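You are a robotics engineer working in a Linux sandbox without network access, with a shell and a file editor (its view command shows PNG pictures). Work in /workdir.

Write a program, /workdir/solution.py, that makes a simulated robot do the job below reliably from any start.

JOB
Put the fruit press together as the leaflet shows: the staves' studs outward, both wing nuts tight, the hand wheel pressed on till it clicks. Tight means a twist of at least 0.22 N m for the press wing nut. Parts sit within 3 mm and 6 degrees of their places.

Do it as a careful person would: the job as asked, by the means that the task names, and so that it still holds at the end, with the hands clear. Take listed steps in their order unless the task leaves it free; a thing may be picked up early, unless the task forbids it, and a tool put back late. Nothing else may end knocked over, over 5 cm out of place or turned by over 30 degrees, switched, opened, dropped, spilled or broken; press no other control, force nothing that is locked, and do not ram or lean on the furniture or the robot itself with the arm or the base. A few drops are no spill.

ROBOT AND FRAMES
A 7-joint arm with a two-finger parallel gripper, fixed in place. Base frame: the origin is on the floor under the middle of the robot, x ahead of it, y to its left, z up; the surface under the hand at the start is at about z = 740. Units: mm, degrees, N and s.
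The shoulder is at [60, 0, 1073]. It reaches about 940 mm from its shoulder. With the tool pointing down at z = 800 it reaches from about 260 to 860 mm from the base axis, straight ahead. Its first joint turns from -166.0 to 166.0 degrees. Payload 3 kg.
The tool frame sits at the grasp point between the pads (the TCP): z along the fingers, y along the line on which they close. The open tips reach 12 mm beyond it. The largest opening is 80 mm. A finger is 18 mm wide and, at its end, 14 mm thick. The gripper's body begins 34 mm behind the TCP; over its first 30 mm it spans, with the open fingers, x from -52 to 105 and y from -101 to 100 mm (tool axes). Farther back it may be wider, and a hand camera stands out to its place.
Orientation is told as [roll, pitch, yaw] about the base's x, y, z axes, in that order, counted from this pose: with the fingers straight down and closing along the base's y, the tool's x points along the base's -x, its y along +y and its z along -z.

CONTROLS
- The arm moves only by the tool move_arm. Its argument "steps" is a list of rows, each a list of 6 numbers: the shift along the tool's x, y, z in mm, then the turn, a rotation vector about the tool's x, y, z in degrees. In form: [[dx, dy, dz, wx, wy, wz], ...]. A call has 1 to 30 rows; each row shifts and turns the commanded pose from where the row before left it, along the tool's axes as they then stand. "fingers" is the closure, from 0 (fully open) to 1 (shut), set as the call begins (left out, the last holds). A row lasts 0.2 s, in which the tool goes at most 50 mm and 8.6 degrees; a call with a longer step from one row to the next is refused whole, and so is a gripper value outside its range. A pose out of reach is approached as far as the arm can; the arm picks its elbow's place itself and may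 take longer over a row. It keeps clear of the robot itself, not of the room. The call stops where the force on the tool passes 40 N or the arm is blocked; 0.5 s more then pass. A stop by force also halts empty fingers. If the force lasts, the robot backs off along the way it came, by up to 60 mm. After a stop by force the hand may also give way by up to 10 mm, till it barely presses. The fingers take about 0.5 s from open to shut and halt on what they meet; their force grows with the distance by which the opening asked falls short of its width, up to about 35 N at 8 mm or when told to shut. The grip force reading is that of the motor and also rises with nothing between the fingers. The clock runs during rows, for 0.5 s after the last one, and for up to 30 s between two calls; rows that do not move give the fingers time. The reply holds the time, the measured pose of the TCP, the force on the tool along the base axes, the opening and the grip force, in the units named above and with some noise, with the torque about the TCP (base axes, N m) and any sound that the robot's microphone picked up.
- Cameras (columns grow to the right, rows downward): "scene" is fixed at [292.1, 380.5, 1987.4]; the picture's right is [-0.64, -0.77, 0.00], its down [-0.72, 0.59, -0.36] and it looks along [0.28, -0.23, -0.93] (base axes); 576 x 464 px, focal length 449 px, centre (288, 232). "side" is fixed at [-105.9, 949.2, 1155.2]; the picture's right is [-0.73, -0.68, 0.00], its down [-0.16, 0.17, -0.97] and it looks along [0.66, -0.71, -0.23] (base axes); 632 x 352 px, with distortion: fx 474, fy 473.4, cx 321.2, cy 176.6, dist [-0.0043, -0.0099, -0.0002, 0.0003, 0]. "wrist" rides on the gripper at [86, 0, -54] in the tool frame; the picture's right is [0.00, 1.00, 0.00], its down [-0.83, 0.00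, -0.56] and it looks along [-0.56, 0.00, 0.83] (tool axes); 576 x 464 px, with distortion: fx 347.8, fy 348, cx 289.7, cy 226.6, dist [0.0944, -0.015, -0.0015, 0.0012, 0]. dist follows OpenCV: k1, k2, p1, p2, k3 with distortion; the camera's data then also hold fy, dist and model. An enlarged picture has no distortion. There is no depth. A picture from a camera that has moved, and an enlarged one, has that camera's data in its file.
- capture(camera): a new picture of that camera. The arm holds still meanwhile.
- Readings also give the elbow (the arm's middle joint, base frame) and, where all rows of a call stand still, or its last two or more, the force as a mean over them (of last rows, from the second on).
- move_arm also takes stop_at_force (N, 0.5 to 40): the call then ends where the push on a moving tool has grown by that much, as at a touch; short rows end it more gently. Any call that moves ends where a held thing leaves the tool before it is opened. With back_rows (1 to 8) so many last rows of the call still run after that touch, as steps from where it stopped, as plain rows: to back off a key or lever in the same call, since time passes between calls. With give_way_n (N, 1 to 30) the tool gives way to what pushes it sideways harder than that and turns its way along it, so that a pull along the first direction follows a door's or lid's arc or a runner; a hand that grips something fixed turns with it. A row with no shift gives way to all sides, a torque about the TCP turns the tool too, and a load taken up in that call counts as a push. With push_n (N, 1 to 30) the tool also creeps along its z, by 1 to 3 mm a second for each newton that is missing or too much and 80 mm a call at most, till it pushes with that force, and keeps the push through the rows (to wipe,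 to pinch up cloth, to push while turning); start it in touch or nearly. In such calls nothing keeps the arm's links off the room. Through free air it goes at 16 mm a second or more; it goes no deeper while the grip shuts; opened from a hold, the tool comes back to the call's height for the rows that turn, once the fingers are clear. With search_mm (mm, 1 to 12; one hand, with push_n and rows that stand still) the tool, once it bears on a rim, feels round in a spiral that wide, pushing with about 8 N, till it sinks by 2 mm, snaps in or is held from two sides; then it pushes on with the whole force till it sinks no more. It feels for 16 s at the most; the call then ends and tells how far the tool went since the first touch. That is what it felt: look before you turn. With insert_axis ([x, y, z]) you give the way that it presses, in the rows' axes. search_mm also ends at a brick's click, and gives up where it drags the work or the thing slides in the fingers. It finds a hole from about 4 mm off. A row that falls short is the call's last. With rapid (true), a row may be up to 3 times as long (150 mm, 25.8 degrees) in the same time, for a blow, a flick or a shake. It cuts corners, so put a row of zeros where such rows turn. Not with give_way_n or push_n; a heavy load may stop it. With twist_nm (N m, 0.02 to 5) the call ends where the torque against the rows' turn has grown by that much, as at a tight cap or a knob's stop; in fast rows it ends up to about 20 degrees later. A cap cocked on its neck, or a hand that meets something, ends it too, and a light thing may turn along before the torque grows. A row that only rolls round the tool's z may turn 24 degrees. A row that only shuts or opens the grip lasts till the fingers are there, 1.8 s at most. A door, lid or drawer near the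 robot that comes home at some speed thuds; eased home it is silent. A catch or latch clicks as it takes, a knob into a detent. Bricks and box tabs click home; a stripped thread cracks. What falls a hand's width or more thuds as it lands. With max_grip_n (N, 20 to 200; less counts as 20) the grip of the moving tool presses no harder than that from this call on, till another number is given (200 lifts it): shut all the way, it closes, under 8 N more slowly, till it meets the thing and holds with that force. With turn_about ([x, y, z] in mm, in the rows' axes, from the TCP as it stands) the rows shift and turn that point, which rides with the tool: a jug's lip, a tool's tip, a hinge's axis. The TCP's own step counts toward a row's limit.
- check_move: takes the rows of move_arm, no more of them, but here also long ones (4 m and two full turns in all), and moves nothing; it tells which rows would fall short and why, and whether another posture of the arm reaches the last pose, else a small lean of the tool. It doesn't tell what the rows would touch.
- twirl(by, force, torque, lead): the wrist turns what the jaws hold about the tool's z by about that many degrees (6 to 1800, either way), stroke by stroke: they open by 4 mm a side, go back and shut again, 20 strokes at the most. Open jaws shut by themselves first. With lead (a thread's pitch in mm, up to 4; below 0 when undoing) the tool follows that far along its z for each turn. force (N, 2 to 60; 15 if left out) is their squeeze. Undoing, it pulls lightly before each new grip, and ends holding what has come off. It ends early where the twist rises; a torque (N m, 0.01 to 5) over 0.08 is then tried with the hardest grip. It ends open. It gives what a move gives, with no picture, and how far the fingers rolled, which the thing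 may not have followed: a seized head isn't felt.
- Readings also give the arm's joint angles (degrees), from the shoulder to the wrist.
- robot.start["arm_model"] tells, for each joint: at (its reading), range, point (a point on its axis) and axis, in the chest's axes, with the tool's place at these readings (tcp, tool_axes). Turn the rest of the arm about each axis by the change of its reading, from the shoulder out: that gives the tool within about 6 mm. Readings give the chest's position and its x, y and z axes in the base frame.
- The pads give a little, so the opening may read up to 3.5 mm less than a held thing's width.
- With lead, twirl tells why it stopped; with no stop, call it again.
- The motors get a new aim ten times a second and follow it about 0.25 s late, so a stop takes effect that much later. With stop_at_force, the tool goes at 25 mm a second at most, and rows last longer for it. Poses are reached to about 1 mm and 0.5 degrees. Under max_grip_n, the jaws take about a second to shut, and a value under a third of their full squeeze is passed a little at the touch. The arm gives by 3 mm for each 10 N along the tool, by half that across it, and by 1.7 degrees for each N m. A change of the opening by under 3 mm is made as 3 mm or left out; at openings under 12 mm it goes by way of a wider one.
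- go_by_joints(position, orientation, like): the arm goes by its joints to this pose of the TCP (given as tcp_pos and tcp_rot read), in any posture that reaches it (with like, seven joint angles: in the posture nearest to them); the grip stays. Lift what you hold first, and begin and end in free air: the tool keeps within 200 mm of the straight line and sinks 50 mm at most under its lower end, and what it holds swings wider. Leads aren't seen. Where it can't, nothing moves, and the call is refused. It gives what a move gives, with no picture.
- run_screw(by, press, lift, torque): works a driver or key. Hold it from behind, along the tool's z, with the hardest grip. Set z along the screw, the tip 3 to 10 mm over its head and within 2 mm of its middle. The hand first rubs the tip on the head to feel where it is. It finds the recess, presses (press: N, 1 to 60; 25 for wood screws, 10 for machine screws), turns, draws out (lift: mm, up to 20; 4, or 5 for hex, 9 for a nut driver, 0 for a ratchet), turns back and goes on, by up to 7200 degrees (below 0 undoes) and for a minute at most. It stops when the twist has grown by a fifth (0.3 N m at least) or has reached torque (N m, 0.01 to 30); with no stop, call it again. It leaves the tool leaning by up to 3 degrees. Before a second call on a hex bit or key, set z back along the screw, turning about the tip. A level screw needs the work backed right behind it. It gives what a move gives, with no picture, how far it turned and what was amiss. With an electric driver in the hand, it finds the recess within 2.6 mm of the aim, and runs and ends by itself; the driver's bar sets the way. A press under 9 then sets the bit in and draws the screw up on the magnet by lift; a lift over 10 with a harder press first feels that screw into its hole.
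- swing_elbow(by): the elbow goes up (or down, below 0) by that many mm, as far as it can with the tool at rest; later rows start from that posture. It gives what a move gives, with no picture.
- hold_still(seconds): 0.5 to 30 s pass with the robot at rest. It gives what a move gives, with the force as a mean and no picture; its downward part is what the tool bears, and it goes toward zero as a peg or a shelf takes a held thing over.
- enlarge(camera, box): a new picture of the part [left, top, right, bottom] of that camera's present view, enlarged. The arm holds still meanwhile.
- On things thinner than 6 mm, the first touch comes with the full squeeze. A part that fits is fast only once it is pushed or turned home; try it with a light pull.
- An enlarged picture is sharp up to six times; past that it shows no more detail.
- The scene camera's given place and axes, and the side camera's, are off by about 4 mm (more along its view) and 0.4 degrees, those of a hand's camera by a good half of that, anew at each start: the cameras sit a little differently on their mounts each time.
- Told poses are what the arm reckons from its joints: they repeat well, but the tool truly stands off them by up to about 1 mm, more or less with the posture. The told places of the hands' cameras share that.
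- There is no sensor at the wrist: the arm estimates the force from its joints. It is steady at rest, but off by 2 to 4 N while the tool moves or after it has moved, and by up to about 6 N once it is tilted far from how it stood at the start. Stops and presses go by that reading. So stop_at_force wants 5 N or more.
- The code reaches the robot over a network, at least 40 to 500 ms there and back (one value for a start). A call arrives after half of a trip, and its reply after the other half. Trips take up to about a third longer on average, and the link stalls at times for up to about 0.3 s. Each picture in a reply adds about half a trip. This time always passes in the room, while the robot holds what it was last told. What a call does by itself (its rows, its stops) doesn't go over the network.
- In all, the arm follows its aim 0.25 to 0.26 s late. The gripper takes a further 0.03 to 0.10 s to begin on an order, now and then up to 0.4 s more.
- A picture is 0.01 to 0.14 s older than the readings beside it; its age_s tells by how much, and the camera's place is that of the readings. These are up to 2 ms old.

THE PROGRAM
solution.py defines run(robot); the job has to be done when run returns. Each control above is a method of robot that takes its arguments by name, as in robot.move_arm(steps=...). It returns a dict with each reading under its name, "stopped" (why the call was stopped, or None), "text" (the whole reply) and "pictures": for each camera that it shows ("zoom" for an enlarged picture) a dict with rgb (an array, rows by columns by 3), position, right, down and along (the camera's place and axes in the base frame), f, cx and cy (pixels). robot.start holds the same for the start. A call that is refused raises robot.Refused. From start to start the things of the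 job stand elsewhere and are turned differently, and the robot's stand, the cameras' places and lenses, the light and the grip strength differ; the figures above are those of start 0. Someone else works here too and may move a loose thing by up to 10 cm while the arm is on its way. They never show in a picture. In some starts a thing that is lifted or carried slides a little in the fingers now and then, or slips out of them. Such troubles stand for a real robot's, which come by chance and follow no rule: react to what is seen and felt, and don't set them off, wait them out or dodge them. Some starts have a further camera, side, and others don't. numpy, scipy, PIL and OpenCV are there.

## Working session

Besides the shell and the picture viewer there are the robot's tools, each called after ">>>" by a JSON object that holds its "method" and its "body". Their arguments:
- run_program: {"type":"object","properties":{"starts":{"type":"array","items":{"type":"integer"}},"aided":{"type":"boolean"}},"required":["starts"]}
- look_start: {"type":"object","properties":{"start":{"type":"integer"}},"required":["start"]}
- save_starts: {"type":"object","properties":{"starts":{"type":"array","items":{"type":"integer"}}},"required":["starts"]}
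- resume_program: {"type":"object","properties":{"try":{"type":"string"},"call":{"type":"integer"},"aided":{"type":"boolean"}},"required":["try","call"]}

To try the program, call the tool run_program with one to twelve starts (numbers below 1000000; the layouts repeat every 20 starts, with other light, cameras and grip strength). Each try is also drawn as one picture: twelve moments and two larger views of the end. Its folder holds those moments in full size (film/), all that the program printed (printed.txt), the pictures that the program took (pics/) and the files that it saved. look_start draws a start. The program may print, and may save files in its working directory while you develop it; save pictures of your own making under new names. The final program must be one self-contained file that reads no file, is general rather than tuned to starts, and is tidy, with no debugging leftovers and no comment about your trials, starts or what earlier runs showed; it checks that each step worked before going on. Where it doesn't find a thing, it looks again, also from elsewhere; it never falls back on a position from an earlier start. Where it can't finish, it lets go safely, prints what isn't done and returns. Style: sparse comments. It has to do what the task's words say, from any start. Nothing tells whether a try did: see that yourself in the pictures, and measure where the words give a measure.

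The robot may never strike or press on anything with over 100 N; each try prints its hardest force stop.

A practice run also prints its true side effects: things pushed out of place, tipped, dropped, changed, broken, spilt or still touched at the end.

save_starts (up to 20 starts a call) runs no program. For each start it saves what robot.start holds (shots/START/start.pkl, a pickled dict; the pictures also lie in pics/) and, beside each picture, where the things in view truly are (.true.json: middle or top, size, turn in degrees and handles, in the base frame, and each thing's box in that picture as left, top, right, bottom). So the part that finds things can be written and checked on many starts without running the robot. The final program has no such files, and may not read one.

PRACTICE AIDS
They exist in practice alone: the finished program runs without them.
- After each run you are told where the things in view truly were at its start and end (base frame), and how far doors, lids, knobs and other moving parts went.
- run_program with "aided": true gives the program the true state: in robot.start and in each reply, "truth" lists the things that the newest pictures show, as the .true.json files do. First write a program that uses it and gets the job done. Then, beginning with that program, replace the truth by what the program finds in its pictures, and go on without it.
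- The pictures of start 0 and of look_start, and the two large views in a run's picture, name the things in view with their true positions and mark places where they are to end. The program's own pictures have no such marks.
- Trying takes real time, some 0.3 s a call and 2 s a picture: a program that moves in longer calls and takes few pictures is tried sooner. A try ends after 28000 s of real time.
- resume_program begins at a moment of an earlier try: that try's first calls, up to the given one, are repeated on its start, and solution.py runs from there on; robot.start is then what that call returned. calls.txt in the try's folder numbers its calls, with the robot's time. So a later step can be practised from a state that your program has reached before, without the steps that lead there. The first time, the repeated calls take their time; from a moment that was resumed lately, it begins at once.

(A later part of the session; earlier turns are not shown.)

```bash
cd /workdir; sed -n 330,621p dev/p7_job.py
```

```text
        arm.shift(Z * 2 * ABOVE, 10)
        thing.views, thing.known = [], False

    def free_up(self, things, places=None, depth=2):
        """Does one thing that makes one of the things easier to take; tells whether there was anything to try."""
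        planner = self.planner
        for thing in things:
            if not thing.known and not self.inspect(thing):
                return True
            if self.world.wedged(thing) and len(thing.trail) < 3:
                if move := planner.squeeze(thing):
                    self.unwedge(thing, move)
                if move or depth and self.free_up(planner.hindrances(thing, planner.squeeze), None, depth - 1):
                    return True
            if move := planner.relay(thing, planner.lifts(thing), places):
                if self.carry(thing, move, 20):
                    self.set_down(move.goal)
                return True
        for thing in things if depth else ():
            if self.free_up(planner.hindrances(thing, lambda t: planner.relay(t, planner.lifts(t))), None, depth - 1):
                return True
        for thing in things:
            lure = planner.lure(thing)
            move = planner.drag(thing, lure)
            if not move and depth and self.free_up(planner.hindrances(thing, lambda t: planner.drag(t, lure)), None, depth - 1):
                return True
            if move := move or len(thing.trail) < 12 and planner.drag(thing, lure, -50):
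                self.drag(thing, move)
                return True
        return False

    def fetch(self, kind, goals, height):
        """Gets a loose part of a kind into a grip that can set it at one of the goals and holds it over that, unless something is lost meanwhile."""
        planner = self.planner
        for _ in range(16):
            if self.upset:
                return False
            if all(t.placed for t in self.world.all(kind)):
                self.search_all()
            loose = sorted((t for t in self.world.all(kind) if not t.placed), key=planner.effort)
            if not loose:
                raise Blocked(f"a {kind.name} wasn't found")
            thing = loose[0]
            if not thing.known and not self.inspect(thing):
                continue
            if thing.views: check(thing) #dev
            if move := planner.bring(thing, [m for m in planner.lifts(thing) if m.grip.final], goals, hover=height):
                if self.carry(thing, move, height):
                    return True
            elif not self.free_up(loose, goals):
                break
        raise Blocked(f"no {kind.name} could be taken")


# ---------------------------------------------------------------- the job

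HOVER, TIGHT = 10.0, 0.75
OFFSETS = [np.zeros(3), np.zeros(3), X, -X, Y, -Y]


class Job(Worker):
    def aim_at(self, goal, reference, engage):
        """The tool pose that puts the held part at the goal, from one picture of both."""
        low = apply(moved(goal, Z * engage), self.held.shape.hull.corners * (1, 1, 0.3))
        view = self.picture(np.vstack([low, apply(reference.T, reference.shape.hull.corners)]) if self.held.kind is stave else None)
        self.see_held(view)
        others = self.world.screens(reference.centre, reference)
        T, quality = fit(reference.shape, reference.T, [view], (1, 1, 0.5, 0.05, 0.05, 0.3), (2, 1, 0.6, 0.4), others, frame=pose(goal[:3, 3]))
        seen = T @ inv(reference.T) @ goal if quality > 0.2 else goal
        say("target", reference.kind.name, "%.2f" % quality, seen[:3, 3] - goal[:3, 3], rotvec(seen[:3, :3] @ goal[:3, :3].T)) #dev
        return seen @ inv(self.in_hand)

    def insert(self, goal, engage, reference):
        """Lowers the held part onto its place, which it enters engage mm before it is home."""
        arm, thing = self.arm, self.held
        for offset in OFFSETS:
            tool = moved(self.aim_at(goal, reference, engage), offset)
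            if Relief(self.world, thing).gaps(tool[None], BODY_POINTS, 1.5)[0, 0] < 1:
                break
            tool = moved(tool, Dev.off) #dev
            arm.home_in(moved(tool, Z * (engage + 5)), self.in_hand[:3, 3])
            level, enough = tool[2, 3], np.clip(engage / 2 - 1, 3, 8)
            if self.lower(level - 1, engage + 15, 8) > 2.5 and abs(arm.pose[2, 3] - level - engage) > 3:
                self.lower(level - 1, engage + 15, 14)
            if enough < arm.pose[2, 3] - level < engage + 6 and thing.kind is not nut:
                start = arm.pose #dev
                arm.follow([arm.pose] * 2, push_n=10, search_mm=2.5, insert_axis=(-arm.pose[2, :3]).tolist())
                say("searched", (arm.pose - start)[:3, 3], gap(arm.pose, start)[1], arm.force) #dev
                if arm.pose[2, 3] - level < engage - 2:
                    self.lower(level - 1, engage + 15, 10)
            if arm.pose[2, 3] - level < enough:
                say("IN", thing.kind.name, (arm.pose @ self.in_hand - goal)[:3, 3]) #dev
                return
            arm.through([moved(tool, Z * (engage + HOVER))], step=10)
        raise Blocked(f"the {thing.kind.name} doesn't go in")

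    def seated(self, thing, goal):
        """Looks whether a part that was let go sits at its place."""
        thing.T, others = goal, self.world.screens(goal[:3, 3], thing)
        views, corners = [], apply(goal, thing.shape.hull.corners)
        outside = heading(goal[:3, 1] if thing.kind is stave else self.arm.kin.shoulder - thing.centre)
        for side in (None, 50, -50):
            if side:
                self.go(*self.planner.viewpoint(thing, 260, self.camera.mount, toward(outside + side) + Z))
            views.append(self.picture(corners))
            T, quality = fit(thing.shape, goal, views, (1.5, 1.5, 5, 3, 3, 4), (7, 4, 2, 1, 0.7), others)
            off = norm((apply(T, thing.shape.centre) - thing.centre) / (4, 4, 3)), angle_between(T[:3, 2], Z)
            say("seated", thing.kind.name, "%.2f" % quality, apply(T, thing.shape.centre) - thing.centre, off[1], stud_sign(T, views, others) if thing.kind is stave else "") #dev
            if quality > 0.25 and off[0] < 1 and off[1] < 4 and (thing.kind is not stave or stud_sign(T, views, others) > 0.15):
                check(thing) #dev
                return True
        thing.T, thing.known, thing.doubt, self.upset = T, False, ANYHOW, True
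        return False

    def plain_fit(self, goal, engage, reference):
        self.insert(goal, engage, reference)
        self.let_go()
        return goal

    def off_centre(self, thing):
        """How far a part has to move to be at its place, as seen from above; infinite if it isn't seen there."""
        base = self.world.all(press)[0]
        self.go(*self.planner.viewpoint(thing, 280, self.camera.mount))
        view = self.picture(apply(base.T, PRESS.hull.corners))
        (seen, quality), (under, _) = (fit(t.shape, t.T, [view], (2, 2, 0.3, 0.1, 0.1, 1), (5, 3, 2, 1, 0.6), self.world.screens(t.centre, t))
                                       for t in (thing, base))
        say("centre", "%.2f %.2f" % (quality, _), (under @ inv(base.T) @ thing.T - seen)[:3, 3]) #dev
        return (under @ inv(base.T) @ thing.T - seen)[:3, 3] * (1, 1, 0) if quality > 0.33 else np.full(3, np.inf)

    def centred_fit(self, goal, engage, reference):
        """Sets a part on that has play, and shifts it till it is in the middle."""
        arm, thing = self.arm, self.held
        self.insert(goal, engage, reference)
        tool = arm.pose
        for _ in range(4):
            self.let_go()
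            thing.T = goal
            miss = self.off_centre(thing)
            if not 1.6 < norm(miss) < 6:
                break
            self.go(moved(tool, Z * ABOVE), self.move.goal_q, self.move.grip.opening)
            arm.through([moved(tool, Z * 20), tool], step=10)
            arm.grip(0)
            self.held, tool = thing, moved(tool, 0.85 * miss)
            arm.through([tool], step=1)
        else:
            self.let_go()
        return goal

    def screw_fit(self, goal, engage, reference):
        """Starts a nut by its wing tips and then tightens it."""
        arm, thing = self.arm, self.held
        back = arm.q[6] + 100
        goal = goal @ turn(Z * back)
        arm.roll(-back)
        self.insert(goal, engage, reference)
        start, axis = arm.pose, apply(arm.pose @ self.in_hand, Z * 6)
        arm.follow([pose(Z * -k / 20) @ about(axis, rot(Z * -8 * k)) @ start for k in range(1, 26)])
        self.held = None
        arm.grip(54)
        tight = self.tighten(np.array([*axis[:2], self.base[2, 3] + NUT_SEAT + 27]))
        goal = flat(*goal[:2, 3], self.base[2, 3] + NUT_SEAT, heading(arm.pose[:, 0]) + 45)
        arm.roll(-20)
        arm.shift(Z * ABOVE, step=20)
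        if not tight and self.seated(thing, goal):
            raise Trouble("a wing nut doesn't get tight")
        return goal

    def tighten(self, over):
        """Drives a nut's wings round with the fingers' edges, half a turn a stroke; tells whether the twist has risen."""
        arm = self.arm
        centre = pose(over, rot(Z * (heading(arm.pose[:, 1]) - 90 + 148)) @ DOWN)
        for _ in range(18):
            arm.grip(54)
            arm.through([centre @ turn(Z * arm.rolled(centre))], step=5)
            arm.roll(-102 - arm.rolled(centre))
            arm.grip(24)
            twist = 0
            log = [] #dev
            for _ in range(20):
                if arm.rolled(centre) > 99 or gap(arm.pose, centre)[0] > 6:
                    break
                arm.roll(min(102 - arm.rolled(centre), 10 if twist > 0.3 else 34))
                twist = abs(arm.reply["wrist_torque"][2])
                log.append(twist) #dev
                if twist > TIGHT: say("stroke TIGHT", np.array(log) * 10, arm.force) #dev
                if twist > TIGHT:
                    return True
            say("stroke", np.array(log) * 10, arm.force) #dev
        return False

    def click_fit(self, goal, engage, reference):
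        arm = self.arm
        arm.heard.clear()
        self.insert(goal, engage, reference)
        for force, step in ((24, 1.2), (34, 1.2), (39, 1.2), (39, 4)):
            level = arm.pose[2, 3] #dev
            arm.shift(Z * -35, step, stop_at_force=force)
            say("push", arm.pose[2, 3] - level, arm.force, arm.heard) #dev
            if any(word in line for line in arm.heard for word in ("snap", "click")):
                self.let_go()
                return moved(goal, Z * -1.3)
        self.let_go()
        raise Trouble("the hand wheel doesn't click")

    def install(self, name, kind, place, yaws, engage, reference, fix):
        """Fetches a part, fixes it at a place on the press and looks whether it sits there."""
        if self.fetch(kind, [self.base @ place @ turn(Z * yaw) for yaw in yaws], engage + HOVER):
            thing = self.held
            if self.seated(thing, fix(self.move.goal, engage, self.world.all(reference)[0])):
                thing.placed = name
                checkpoint(self) #dev

    def steps(self):
        """The leaflet's steps that are not done, in their order."""
        plain, round_about = self.plain_fit, range(0, 360, 15)
        steps = [("stave ring", ring, pose(Z * RING_SEAT), range(0, 360, 45), 10.4, press, plain)]
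        steps += [(f"stave {k}", stave, flat(0, 0, STAVE_SEAT, angle - 90) @ pose(Y * SLOT_RADIUS), [0], 18, ring, plain)
                  for k, angle in enumerate((22.5, -22.5, 67.5, -67.5, 112.5, -112.5, 157.5, -157.5), 1)]
        steps += [("hoop", hoop, pose(Z * HOOP_SEAT), (0, 180), 22.5, press, self.centred_fit)]
        steps += [(f"sleeve {k}", sleeve, pose((*post, SLEEVE_SEAT)), round_about, POST_TOP - SLEEVE_SEAT, press, plain) for k, post in enumerate(POSTS, 1)]
        steps += [("yoke", yoke, pose(Z * YOKE_SEAT), (90, 270), POST_TOP - YOKE_SEAT - 27, press, plain)]
        steps += [(f"wing nut {k}", nut, pose((*post, POST_TOP - 8)), round_about, 8, yoke, self.screw_fit) for k, post in enumerate(POSTS, 1)]
        steps += [("hand wheel", wheel, pose(Z * WHEEL_SEAT), range(0, 360, 90), 18, yoke, self.click_fit)]
        return [step for step in steps if step[0] not in [t.placed for t in self.world.things]]

    def awkward(self):
        """The loose parts that lie on the press, or that will be hard to take when their turn comes."""
        world, built, gone = self.world, [], []
        found = [t for t in world.loose() if (np.abs(apply(inv(self.base), t.centre) - Z * 150) < (90, 125, 122)).all()]
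        for kind, steps in itertools.groupby(self.steps(), lambda step: step[1]) if not found else ():
            parts = [Thing(kind, self.base @ place @ turn(Z * yaws[0])) for _, _, place, yaws, *_ in steps]
            loose = [t for t in world.loose() if t.kind is kind]
            for thing in loose:
                with world.supposing([t for t in gone + loose if t is not thing], built + parts * (kind is stave)):
                    found += [thing] * (bool(thing.trail) or len(self.planner.lifts(thing)) < 4)
            built, gone = built + parts, gone + loose
        return sorted(found, key=self.planner.effort)

    def review(self):
        """The hoop lies loose on the studs, so it is looked at once more before the yoke covers it."""
        for thing in self.world.all(hoop):
            if thing.placed and norm(self.off_centre(thing)) > 2.4:
                thing.placed, thing.known, thing.doubt, self.upset = False, False, ANYHOW, True

    def assemble(self):
        """Does the steps; at first, and after any mishap, it brings forward whatever the growing press would put out of reach."""
        tries, in_doubt = collections.Counter(), False
        while steps := self.steps():
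            name = steps[0][0]
            try:
                self.empty_hand()
                if in_doubt:
                    in_doubt = False
                    self.take_stock()
                if name == "yoke" and not self.upset:
                    self.review()
                self.upset = self.upset and tries[name, True] < 40 and self.free_up(self.awkward())
                tries[name, self.upset] += 1
                if tries[name, False] > 14:
                    raise Trouble(f"the {name} doesn't get into its place")
                if not self.upset:
                    say("STEP", name) #dev
                    self.install(*steps[0])
            except (Slip, Blocked) as trouble:
                say("BLOCKED", trouble) #dev
                print(f"Trying again: {trouble}.")
                in_doubt = isinstance(trouble, Blocked)
                tries[trouble.args] += 1
                if tries[trouble.args] > (6 if in_doubt else 40):
                    raise

    def leave(self):
        """Lets go of whatever is held and lifts the hand clear."""
        arm = self.arm
        with contextlib.suppress(Trouble):
            if arm.width:
                self.empty_hand()
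        arm.through(self.planner.rise(arm.pose, arm.q, max(arm.pose[2, 3] + 70, TABLE + 250))[0][1:])


def run(robot):
    job = Job(robot)
    Dev.job = job #dev
    try:
        job.survey()
        job.assemble()
        print("The press is put together.")
    except Exception as trouble:
        say("TROUBLE", trouble, traceback.format_exc()) #dev
        print(f"Stopped because {trouble}. Not done: {', '.join(step[0] for step in job.steps())}.")
    job.leave()
```

>>> {"method": "run_program", "body": {"starts": [37,30,50,53,57,59]}}

```text
start 37: the program ran to its end; ended at 1435 s after 936 calls; force stops 0; side effects: none; picture: runs/059_start37/film.png
truly, at the start (base frame, mm): stave ring middle [464.0, 64.0, 751.0], turned -7.0 degrees; basket stave middle [792.0, 495.0, 746.0], turned -39.0 degrees; basket stave middle [443.0, 256.0, 752.0], turned -41.0 degrees; basket stave middle [469.0, 509.0, 746.0], turned -55.0 degrees; basket stave middle [614.0, 587.0, 746.0], turned 17.0 degrees; basket stave middle [518.0, 351.0, 747.0], turned 10.0 degrees; basket stave middle [509.0, 232.0, 746.0], turned 87.0 degrees; basket stave middle [721.0, 500.0, 752.0], turned -59.0 degrees; basket stave middle [842.0, 393.0, 746.0], turned -173.0 degrees; basket hoop middle [776.0, -163.0, 749.0], turned -5.0 degrees; press yoke middle [899.0, 190.0, 789.0], turned 127.0 degrees; post sleeve middle [715.0, 435.0, 810.0], turned -90.0 degrees; post sleeve middle [715.0, 335.0, 810.0], turned -90.0 degrees; press wing nut middle [422.0, -301.0, 749.0], turned -94.0 degrees; press wing nut middle [550.0, -316.0, 749.0], turned -61.0 degrees; hand wheel middle [724.0, -333.0, 755.0], turned 7.0 degrees
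truly, at the end (base frame, mm): stave ring middle [690.0, 100.0, 791.0], turned 45.0 degrees; basket stave middle [714.0, 155.0, 834.0], turned 157.0 degrees; basket stave middle [635.0, 78.0, 834.0], turned -68.0 degrees; basket stave middle [745.0, 77.0, 834.0], turned 67.0 degrees; basket stave middle [668.0, 156.0, 834.0], turned -158.0 degrees; basket stave middle [635.0, 124.0, 834.0], turned -113.0 degrees; basket stave middle [712.0, 45.0, 834.0], turned 22.0 degrees; basket stave middle [745.0, 123.0, 834.0], turned 112.0 degrees; basket stave middle [667.0, 45.0, 834.0], turned -23.0 degrees; basket hoop middle [689.0, 101.0, 871.0], turned 90.0 degrees; press yoke middle [690.0, 100.0, 939.0], turned 90.0 degrees; post sleeve middle [690.0, -13.0, 855.0], turned -155.0 degrees; post sleeve middle [690.0, 211.0, 855.0], turned -53.0 degrees; press wing nut middle [690.0, -12.0, 945.0], turned -21.0 degrees; press wing nut middle [690.0, 212.0, 945.0], turned -2.0 degrees; hand wheel middle [690.0, 100.0, 986.0], turned 0.0 degrees
Trying again: a part slipped.
Trying again: a part slipped.
Trying again: a part slipped.
Trying again: a part slipped.
Trying again: a part slipped.
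Trying again: a part slipped.
Trying again: a part slipped.
The press is put together.

start 30: the program ran to its end; ended at 1364 s after 912 calls; force stops 0; side effects: none; picture: runs/059_start30/film.png
truly, at the start (base frame, mm): stave ring middle [625.0, -72.0, 751.0], turned -3.0 degrees; basket stave middle [534.0, 391.0, 752.0], turned 161.0 degrees; basket stave middle [706.0, 371.0, 753.0], turned -48.0 degrees; basket stave middle [478.0, 235.0, 746.0], turned 95.0 degrees; basket stave middle [585.0, 695.0, 746.0], turned -135.0 degrees; basket stave middle [432.0, 568.0, 746.0], turned 167.0 degrees; basket stave middle [674.0, 653.0, 790.0], turned -141.0 degrees; basket stave middle [424.0, 325.0, 746.0], turned 174.0 degrees; basket stave middle [456.0, 159.0, 746.0], turned -94.0 degrees; basket hoop middle [837.0, -93.0, 749.0], turned 0.0 degrees; press yoke middle [825.0, 497.0, 789.0], turned -90.0 degrees; post sleeve middle [715.0, 535.0, 810.0], turned -90.0 degrees; post sleeve middle [715.0, 435.0, 810.0], turned -90.0 degrees; press wing nut middle [438.0, -14.0, 749.0], turned 53.0 degrees; press wing nut middle [399.0, 92.0, 749.0], turned 31.0 degrees; hand wheel middle [768.0, -284.0, 755.0], turned 136.0 degrees
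truly, at the end (base frame, mm): stave ring middle [690.0, 200.0, 791.0], turned 45.0 degrees; basket stave middle [635.0, 177.0, 834.0], turned -69.0 degrees; basket stave middle [714.0, 255.0, 834.0], turned 157.0 degrees; basket stave middle [713.0, 145.0, 834.0], turned 22.0 degrees; basket stave middle [745.0, 176.0, 834.0], turned 68.0 degrees; basket stave middle [668.0, 255.0, 834.0], turned -158.0 degrees; basket stave middle [746.0, 222.0, 834.0], turned 112.0 degrees; basket stave middle [635.0, 223.0, 834.0], turned -114.0 degrees; basket stave middle [667.0, 145.0, 834.0], turned -23.0 degrees; basket hoop middle [690.0, 201.0, 871.0], turned 91.0 degrees; press yoke middle [690.0, 201.0, 939.0], turned -90.0 degrees; post sleeve middle [690.0, 312.0, 855.0], turned -82.0 degrees; post sleeve middle [690.0, 88.0, 855.0], turned -67.0 degrees; press wing nut middle [690.0, 88.0, 945.0], turned 169.0 degrees; press wing nut middle [690.0, 312.0, 945.0], turned -166.0 degrees; hand wheel middle [690.0, 201.0, 986.0], turned -180.0 degrees
Trying again: a part slipped.
Trying again: a part slipped.
The press is put together.

start 50: the program ran to its end; ended at 1533 s after 921 calls; force stops 0; side effects: none; picture: runs/059_start50/film.png
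truly, at the start (base frame, mm): stave ring middle [625.0, -71.0, 751.0], turned -3.0 degrees; basket stave middle [534.0, 391.0, 752.0], turned 161.0 degrees; basket stave middle [706.0, 371.0, 753.0], turned -48.0 degrees; basket stave middle [477.0, 235.0, 746.0], turned 95.0 degrees; basket stave middle [585.0, 695.0, 746.0], turned -135.0 degrees; basket stave middle [432.0, 568.0, 746.0], turned 167.0 degrees; basket stave middle [674.0, 653.0, 790.0], turned -141.0 degrees; basket stave middle [424.0, 325.0, 746.0], turned 174.0 degrees; basket stave middle [456.0, 159.0, 746.0], turned -93.0 degrees; basket hoop middle [837.0, -92.0, 749.0], turned 0.0 degrees; press yoke middle [825.0, 497.0, 789.0], turned -90.0 degrees; post sleeve middle [715.0, 535.0, 810.0], turned -90.0 degrees; post sleeve middle [715.0, 435.0, 810.0], turned -90.0 degrees; press wing nut middle [438.0, -13.0, 749.0], turned 53.0 degrees; press wing nut middle [399.0, 92.0, 749.0], turned 31.0 degrees; hand wheel middle [768.0, -283.0, 755.0], turned 136.0 degrees
truly, at the end (base frame, mm): stave ring middle [690.0, 200.0, 791.0], turned -1.0 degrees; basket stave middle [635.0, 178.0, 834.0], turned -68.0 degrees; basket stave middle [714.0, 255.0, 834.0], turned 157.0 degrees; basket stave middle [745.0, 176.0, 834.0], turned 67.0 degrees; basket stave middle [635.0, 223.0, 834.0], turned -113.0 degrees; basket stave middle [668.0, 256.0, 834.0], turned -157.0 degrees; basket stave middle [746.0, 222.0, 834.0], turned 111.0 degrees; basket stave middle [712.0, 144.0, 834.0], turned 21.0 degrees; basket stave middle [667.0, 145.0, 834.0], turned -24.0 degrees; basket hoop middle [691.0, 200.0, 871.0], turned 90.0 degrees; press yoke middle [690.0, 201.0, 939.0], turned -90.0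 degrees; post sleeve middle [690.0, 88.0, 855.0], turned -68.0 degrees; post sleeve middle [689.0, 312.0, 855.0], turned -38.0 degrees; press wing nut middle [690.0, 88.0, 945.0], turned 167.0 degrees; press wing nut middle [690.0, 312.0, 945.0], turned -174.0 degrees; hand wheel middle [690.0, 201.0, 986.0], turned 180.0 degrees
The press is put together.

start 53: the program ran to its end; ended at 1658 s after 1076 calls; force stops 1, the hardest at 40 N; side effects: none; picture: runs/059_start53/film.png
truly, at the start (base frame, mm): stave ring middle [258.0, -378.0, 751.0], turned 48.0 degrees; basket stave middle [684.0, -77.0, 750.0], turned 153.0 degrees; basket stave middle [626.0, -107.0, 751.0], turned 11.0 degrees; basket stave middle [449.0, -198.0, 746.0], turned -162.0 degrees; basket stave middle [800.0, -244.0, 753.0], turned -66.0 degrees; basket stave middle [641.0, -290.0, 754.0], turned 52.0 degrees; basket stave middle [934.0, -110.0, 746.0], turned -24.0 degrees; basket stave middle [748.0, -516.0, 746.0], turned -165.0 degrees; basket stave middle [642.0, -563.0, 746.0], turned -12.0 degrees; basket hoop middle [480.0, -638.0, 749.0], turned -149.0 degrees; press yoke middle [845.0, -322.0, 789.0], turned -135.0 degrees; post sleeve middle [813.0, -198.0, 810.0], turned -135.0 degrees; post sleeve middle [742.0, -269.0, 810.0], turned -135.0 degrees; press wing nut middle [113.0, -518.0, 749.0], turned -41.0 degrees; press wing nut middle [160.0, -751.0, 749.0], turned -8.0 degrees; hand wheel middle [249.0, -639.0, 755.0], turned -123.0 degrees
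truly, at the end (base frame, mm): 
Trying again: a part slipped.
Trying again: a part slipped.
Trying again: no hand wheel could be taken.
Trying again: no hand wheel could be taken.
Trying again: no hand wheel could be taken.
Trying again: no hand wheel could be taken.
Trying again: no hand wheel could be taken.
Trying again: no hand wheel could be taken.
Trying again: no hand wheel could be taken.
Stopped because no hand wheel could be taken. Not done: hand wheel.

start 57: the program ran to its end; ended at 1438 s after 828 calls; force stops 0; side effects: none; picture: runs/059_start57/film.png
truly, at the start (base frame, mm): stave ring middle [464.0, 64.0, 751.0], turned -7.0 degrees; basket stave middle [791.0, 496.0, 746.0], turned -39.0 degrees; basket stave middle [443.0, 256.0, 752.0], turned -41.0 degrees; basket stave middle [469.0, 509.0, 746.0], turned -55.0 degrees; basket stave middle [614.0, 587.0, 746.0], turned 17.0 degrees; basket stave middle [518.0, 352.0, 747.0], turned 10.0 degrees; basket stave middle [509.0, 232.0, 746.0], turned 87.0 degrees; basket stave middle [721.0, 501.0, 752.0], turned -59.0 degrees; basket stave middle [842.0, 393.0, 746.0], turned -173.0 degrees; basket hoop middle [776.0, -162.0, 749.0], turned -5.0 degrees; press yoke middle [899.0, 190.0, 789.0], turned 127.0 degrees; post sleeve middle [715.0, 435.0, 810.0], turned -90.0 degrees; post sleeve middle [715.0, 335.0, 810.0], turned -90.0 degrees; press wing nut middle [422.0, -301.0, 749.0], turned -94.0 degrees; press wing nut middle [550.0, -315.0, 749.0], turned -60.0 degrees; hand wheel middle [724.0, -333.0, 755.0], turned 7.0 degrees
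truly, at the end (base frame, mm): stave ring middle [690.0, 100.0, 791.0], turned 45.0 degrees; basket stave middle [635.0, 78.0, 834.0], turned -68.0 degrees; basket stave middle [635.0, 123.0, 834.0], turned -113.0 degrees; basket stave middle [744.0, 77.0, 834.0], turned 67.0 degrees; basket stave middle [713.0, 155.0, 834.0], turned 157.0 degrees; basket stave middle [667.0, 45.0, 834.0], turned -24.0 degrees; basket stave middle [712.0, 45.0, 834.0], turned 22.0 degrees; basket stave middle [745.0, 122.0, 834.0], turned 112.0 degrees; basket stave middle [668.0, 156.0, 834.0], turned -159.0 degrees; basket hoop middle [688.0, 100.0, 871.0], turned 90.0 degrees; press yoke middle [690.0, 100.0, 939.0], turned 90.0 degrees; post sleeve middle [690.0, -12.0, 855.0], turned -158.0 degrees; post sleeve middle [690.0, 213.0, 855.0], turned -37.0 degrees; press wing nut middle [690.0, -12.0, 945.0], turned -22.0 degrees; press wing nut middle [690.0, 212.0, 945.0], turned 6.0 degrees; hand wheel middle [690.0, 100.0, 986.0], turned 0.0 degrees
The press is put together.

start 59: the program ran to its end; ended at 1542 s after 891 calls; force stops 0; side effects: none; picture: runs/059_start59/film.png
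truly, at the start (base frame, mm): stave ring middle [455.0, 44.0, 751.0], turned 55.0 degrees; basket stave middle [546.0, 355.0, 749.0], turned 50.0 degrees; basket stave middle [500.0, 289.0, 746.0], turned 86.0 degrees; basket stave middle [584.0, 688.0, 746.0], turned -104.0 degrees; basket stave middle [547.0, 210.0, 746.0], turned 150.0 degrees; basket stave middle [678.0, 355.0, 748.0], turned 90.0 degrees; basket stave middle [622.0, 488.0, 798.0], turned -102.0 degrees; basket stave middle [894.0, 253.0, 746.0], turned 4.0 degrees; basket stave middle [524.0, 559.0, 751.0], turned 90.0 degrees; basket hoop middle [711.0, -53.0, 749.0], turned 4.0 degrees; press yoke middle [825.0, 470.0, 789.0], turned -90.0 degrees; post sleeve middle [715.0, 535.0, 810.0], turned -90.0 degrees; post sleeve middle [715.0, 435.0, 810.0], turned -90.0 degrees; press wing nut middle [845.0, -92.0, 749.0], turned -74.0 degrees; press wing nut middle [398.0, -197.0, 749.0], turned 116.0 degrees; hand wheel middle [687.0, -308.0, 755.0], turned 77.0 degrees
truly, at the end (base frame, mm): stave ring middle [690.0, 201.0, 791.0], turned 90.0 degrees; basket stave middle [667.0, 256.0, 834.0], turned -158.0 degrees; basket stave middle [745.0, 223.0, 834.0], turned 112.0 degrees; basket stave middle [745.0, 178.0, 834.0], turned 67.0 degrees; basket stave middle [634.0, 178.0, 834.0], turned -68.0 degrees; basket stave middle [713.0, 145.0, 834.0], turned 23.0 degrees; basket stave middle [713.0, 256.0, 834.0], turned 157.0 degrees; basket stave middle [667.0, 146.0, 834.0], turned -23.0 degrees; basket stave middle [635.0, 224.0, 834.0], turned -113.0 degrees; basket hoop middle [689.0, 200.0, 871.0], turned 90.0 degrees; press yoke middle [690.0, 200.0, 939.0], turned -90.0 degrees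; post sleeve middle [690.0, 312.0, 854.0], turned -92.0 degrees; post sleeve middle [690.0, 88.0, 855.0], turned -82.0 degrees; press wing nut middle [690.0, 88.0, 945.0], turned -13.0 degrees; press wing nut middle [690.0, 312.0, 945.0], turned 159.0 degrees; hand wheel middle [690.0, 200.0, 986.0], turned 90.0 degrees
The press is put together.
```

```bash
cd /workdir; ls runs | tail -7; grep -nE "SQUEEZE|SLIP|LOST|BLOCKED|DRAG|pressed|dragged|MET|TIGHT|push|TROUBLE| rack |STEP|wheel" runs/059_start53/log.txt | cut -c1-220 | tail -70
```

```text
058_start39
059_start30
059_start37
059_start50
059_start53
059_start57
059_start59
72:321 c157 p32 DRAG yoke [ 845.  -322.2  789.3] 0.9 to [ 805.  -322.2  789.3] 0.00 [ 0.2 -0.2 -0.9] y0.00 True
73:337 c160 p33 rack 1 0.33 0.47 [-0.8 -2.1 -0. ] 0.16
79:353 c171 p35 rack 1 0.36 0.32 [-0.2 -1.1 -0. ] 0.29
85:372 c183 p36 STEP stave ring
99:401 c203 p40 STEP stave 1
102:410 c206 p41 LOST stave [  77.6 -403.7  790. ]
104:414 c210 p43 STEP stave 1
106:425 c213 p44 rack 1 0.42 0.44 [-0.7 -0.  -0. ] 0.21
126:472 c242 p48 STEP stave 2
148:526 c276 p54 STEP stave 3
171:582 c312 p60 STEP stave 4
194:635 c348 p66 STEP stave 5
198:645 c354 p68 rack 1 0.39 0.47 [ 0.1 -0.1  0. ] 0.61
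217:691 c385 p72 STEP stave 6
240:746 c422 p78 STEP stave 7
263:796 c455 p84 STEP stave 8
267:809 c462 p86 rack 1 0.48 0.48 [-0.7 -0.1 -0. ] 0.08
296:878 c507 p93 STEP hoop
311:908 c530 p98 STEP sleeve 1
324:944 c550 p101 STEP sleeve 2
339:983 c575 p106 STEP yoke
352:1007 c593 p109 STEP wing nut 1
373:1065 c637 p117 BLOCKED a part slipped
374:1065 c637 p117 SLIP wing nut [ 276.2 -447.7  790. ]
375:1065 c637 p117 LOST wing nut [ 276.4 -447.6  760. ]
377:1069 c641 p119 STEP wing nut 1
381:1076 c646 p121 LOST wing nut [ 273.  -442.1  752.4]
382:1081 c650 p123 rack 2 0.00 0.11 [-118.7 -135.5   -0.3] 21.31
384:1081 c650 p123 STEP wing nut 1
406:1246 c783 p126 stroke TIGHT [ 6.7 13.2] [-0.9  1.   2.6]
410:1248 c786 p127 STEP wing nut 2
439:1433 c937 p133 stroke TIGHT [8.9] [ 2.7 -2.6  0.9]
443:1435 c940 p134 STEP hand wheel
444:1441 c944 p135 refit hand wheel 0.63 [-0.7  0.3 -0.3] 0.05
445:1441 c944 p135 MOVE hand wheel [ 248.7 -638.9  755.1] cost 1.5 w 24.60 G [-2.4  0.  23.4] [-0.3  0.  -0.9] z [-0.2 -0.3 -0.9] -> [ 558.8 -417.3  971.5] [-0. -0.  1.]
446:1445 c947 p136 refit hand wheel 0.56 [ 0.1  0.1 -0.1] 0.09
450:1454 c953 p136 BLOCKED a part slipped
451:1454 c953 p136 SLIP hand wheel [ 460.  -523.6 1031.5]
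452:1454 c953 p136 LOST hand wheel [ 461.8 -521.4  974.2]
453:1456 c954 p136 MET [ 481.5 -499.5 1219.6] [ 489.6 -493.2 1219.2] [-42.5  18.3   3.5  76.5 -35.   89.6 -82.1] [-38.7  18.6  -0.1  76.  -34.   89.6 -82.3]
454:1460 c959 p138 FOUND hand wheel 0.63 True [ 625.8 -573.4  752.6] [-0. -0. -1.]
455:1482 c961 p139 refit hand wheel 0.67 [ 0.3  0.1 -0.4] 1.62
456:1482 c961 p139 STEP hand wheel
457:1482 c961 p139 BLOCKED no hand wheel could be taken
458:1507 c978 p147 stock hand wheel 0.62
459:1511 c980 p148 refit hand wheel 0.66 [-0.3  1.  -3. ] 0.23
460:1511 c980 p148 STEP hand wheel
461:1511 c980 p148 BLOCKED no hand wheel could be taken
462:1536 c997 p156 stock hand wheel 0.61
463:1540 c999 p157 refit hand wheel 0.66 [-0.7  0.6 -3. ] 0.08
464:1540 c999 p157 STEP hand wheel
465:1540 c999 p157 BLOCKED no hand wheel could be taken
466:1565 c1016 p165 stock hand wheel 0.62
467:1569 c1018 p166 refit hand wheel 0.67 [-0.7  0.8 -3.1] 0.29
468:1569 c1018 p166 STEP hand wheel
469:1569 c1018 p166 BLOCKED no hand wheel could be taken
470:1594 c1035 p174 stock hand wheel 0.62
471:1598 c1037 p175 refit hand wheel 0.68 [-0.7  0.7 -2.9] 0.29
472:1598 c1037 p175 STEP hand wheel
473:1598 c1037 p175 BLOCKED no hand wheel could be taken
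474:1623 c1054 p183 stock hand wheel 0.60
475:1627 c1056 p184 refit hand wheel 0.66 [-0.8  0.8 -2.9] 0.28
476:1627 c1056 p184 STEP hand wheel
477:1627 c1056 p184 BLOCKED no hand wheel could be taken
478:1651 c1073 p192 stock hand wheel 0.61
479:1655 c1075 p193 refit hand wheel 0.68 [-0.9  0.7 -3.1] 0.13
480:1655 c1075 p193 STEP hand wheel
481:1655 c1075 p193 BLOCKED no hand wheel could be taken
482:1655 c1075 p193 TROUBLE no hand wheel could be taken Traceback (most recent call last):
494:<run_path>.Blocked: no hand wheel could be taken
```

View /workdir/runs/059_start53/film.png

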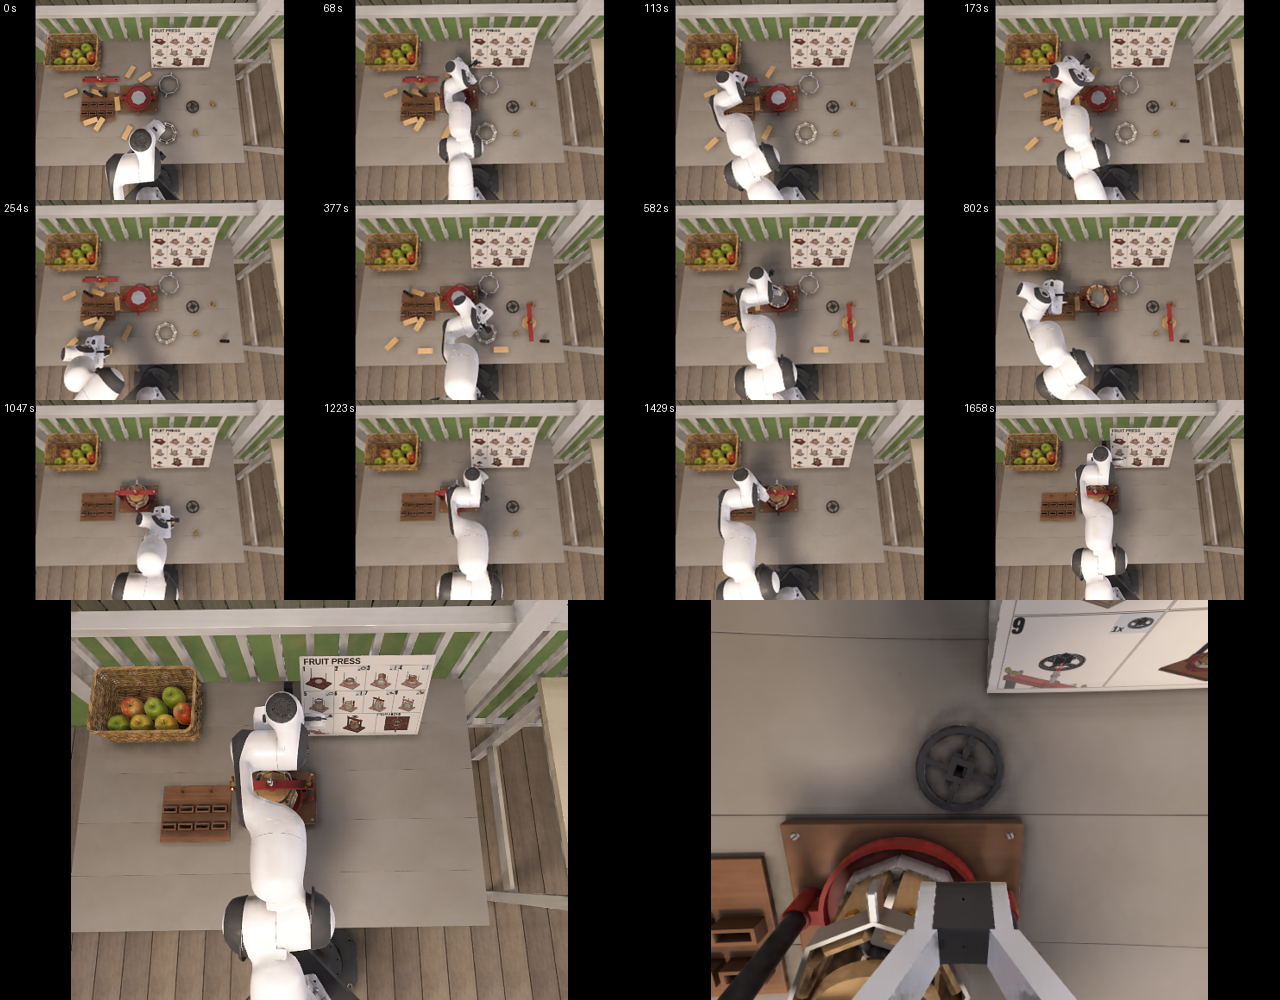

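```bash
cd /workdir; sed -n 443,457p runs/059_start53/log.txt | cut -c1-260; sed -n 944,962p runs/059_start53/calls.txt | cut -c1-260; grep -n "force" runs/059_start53/printed.txt | head; cat dev/lib.py
```

```text
1435 c940 p134 STEP hand wheel
1441 c944 p135 refit hand wheel 0.63 [-0.7  0.3 -0.3] 0.05
1441 c944 p135 MOVE hand wheel [ 248.7 -638.9  755.1] cost 1.5 w 24.60 G [-2.4  0.  23.4] [-0.3  0.  -0.9] z [-0.2 -0.3 -0.9] -> [ 558.8 -417.3  971.5] [-0. -0.  1.]
1445 c947 p136 refit hand wheel 0.56 [ 0.1  0.1 -0.1] 0.09
1448 c949 p136 down [-0.8  0.3 -0.8] [ 1.4 -1.2  2.9] False
1449 c950 p136 gripped 24.50 24.60 38.70 [ 1.2 -1.2  2.1]
1454 c953 p136    TEXT go_by_joints heard: thud / stopped: the held thing left the tool; the commanded pose is now the measured one
1454 c953 p136 BLOCKED a part slipped
1454 c953 p136 SLIP hand wheel [ 460.  -523.6 1031.5]
1454 c953 p136 LOST hand wheel [ 461.8 -521.4  974.2]
1456 c954 p136 MET [ 481.5 -499.5 1219.6] [ 489.6 -493.2 1219.2] [-42.5  18.3   3.5  76.5 -35.   89.6 -82.1] [-38.7  18.6  -0.1  76.  -34.   89.6 -82.3]
1460 c959 p138 FOUND hand wheel 0.63 True [ 625.8 -573.4  752.6] [-0. -0. -1.]
1482 c961 p139 refit hand wheel 0.67 [ 0.3  0.1 -0.4] 1.62
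1482 c961 p139 STEP hand wheel
1482 c961 p139 BLOCKED no hand wheel could be taken
944 1441.1 s enlarge
945 1442.8 s move_arm
946 1444.6 s move_arm
947 1444.7 s enlarge
948 1446.0 s move_arm
949 1448.0 s move_arm
950 1449.0 s move_arm
951 1450.2 s move_arm
952 1452.3 s move_arm
953 1454.1 s go_by_joints
954 1455.9 s move_arm
955 1457.1 s move_arm
956 1458.1 s move_arm
957 1458.2 s capture
958 1460.4 s move_arm
959 1460.5 s capture
960 1482.5 s go_by_joints
961 1482.6 s enlarge
962 1486.8 s move_arm
import sys,time; sys.path.insert(0,'/workdir/dev')
from util import *
def say(*a): pass
def check(*a): pass
def keep(*a): pass
def checkpoint(*a): pass
class Dev: off=np.zeros(3)
PARTS=['p1_geom','p2_shape','p2_parts','p3_arm','p4_view','p5_world','p6_plan','p7_job']
for _n in PARTS:
    _f=f'/workdir/dev/{_n}.py'
    if os.path.exists(_f): exec(compile(open(_f).read(),_f,'exec'))
np.set_printoptions(precision=2,suppress=True,linewidth=170)
STARTS=[0,2,5,8,9,10,11,13,14,16,18,19]
def data(s): return pickle.load(open(f'/workdir/runs/008_start{s}/data.pkl','rb'))
def draw(view,items,k=1,col=(0,255,0),img=None):
    img=np.ascontiguousarray(np.clip(view.rgb,0,255).astype(np.uint8)) if img is None else img
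    if k!=1: img=cv2.resize(img,None,fx=k,fy=k,interpolation=cv2.INTER_CUBIC)
    for sh,T in items:
        uv=view.outline(sh,T,[(a,b) for a,b in items if b is not T])[1]
        for u in (uv+.5)*k-.5: cv2.circle(img,tuple(int(round(c*16)) for c in u),10,col,-1,cv2.LINE_AA,4)
    return img
def reading(T,opening=80):
    return dict(tcp_pos=T[:3,3],tcp_rot=Rotation.from_matrix(T[:3,:3]@DOWN).as_euler('xyz',degrees=True),opening=opening)
def survey_views(d):
    cam=Camera(d['start']); V=[View(cam,80,p) for T,p in d['shots']]; cam.table=table_shade([v.rgb for v in V]); return cam,V
KS={k.name:k for k in LOOSE+[press,rack,leaflet,basket]}
class FakeRobot:
    def __init__(s,start): s.start=start
def offline(s):
    out=pickle.load(open('/tmp/worlds2.pkl','rb')); d=data(s)
    W=World(740.); W.things=[Thing(KS[n],T) for n,T in out[s][1]]
    W.bounds=ConvexHull([t.centre[:2] for t in W.things]).equations
    return W,Arm(FakeRobot(d['start']))
import json,glob
def run_pics(run):
    out=[]
    for f in sorted(glob.glob(f'/workdir/runs/{run}/pics/*.json'),key=lambda f:int(os.path.basename(f).split('_')[0])):
        if os.path.basename(f).startswith('000') or 'true' in f: continue
        p=json.load(open(f)); p['rgb']=cv2.imread(f[:-5]+'.png')[...,::-1].copy(); out.append(p)
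    return out
def run_start(run):
    c=glob.glob(f'/workdir/runs/{run}/ck*.pkl')
    return pickle.load(open(c[0],'rb'))['start'] if c else pickle.load(open('/workdir/shots/%d/start.pkl'%(int(run.split('start')[1])%20),'rb'))
def run_world(run,call=10**6):
    c=max([int(f.split('ck')[-1][:-4]) for f in glob.glob(f'/workdir/runs/{run}/ck*.pkl') if int(f.split('ck')[-1][:-4])<=call])
    st=pickle.load(open(f'/workdir/runs/{run}/ck{c}.pkl','rb')); W=World(740.)
    for n,T,placed in st['things']: W.things.append(Thing(KS[n],T)); W.things[-1].placed=placed
    cam=Camera(st['start']); cam.error,cam.table=st['error'],st['table']; arm=Arm(FakeRobot(st['start']))
    if 'q' in st: arm.q,arm.pose=st['q'],st['pose']
    return W,arm,cam
```

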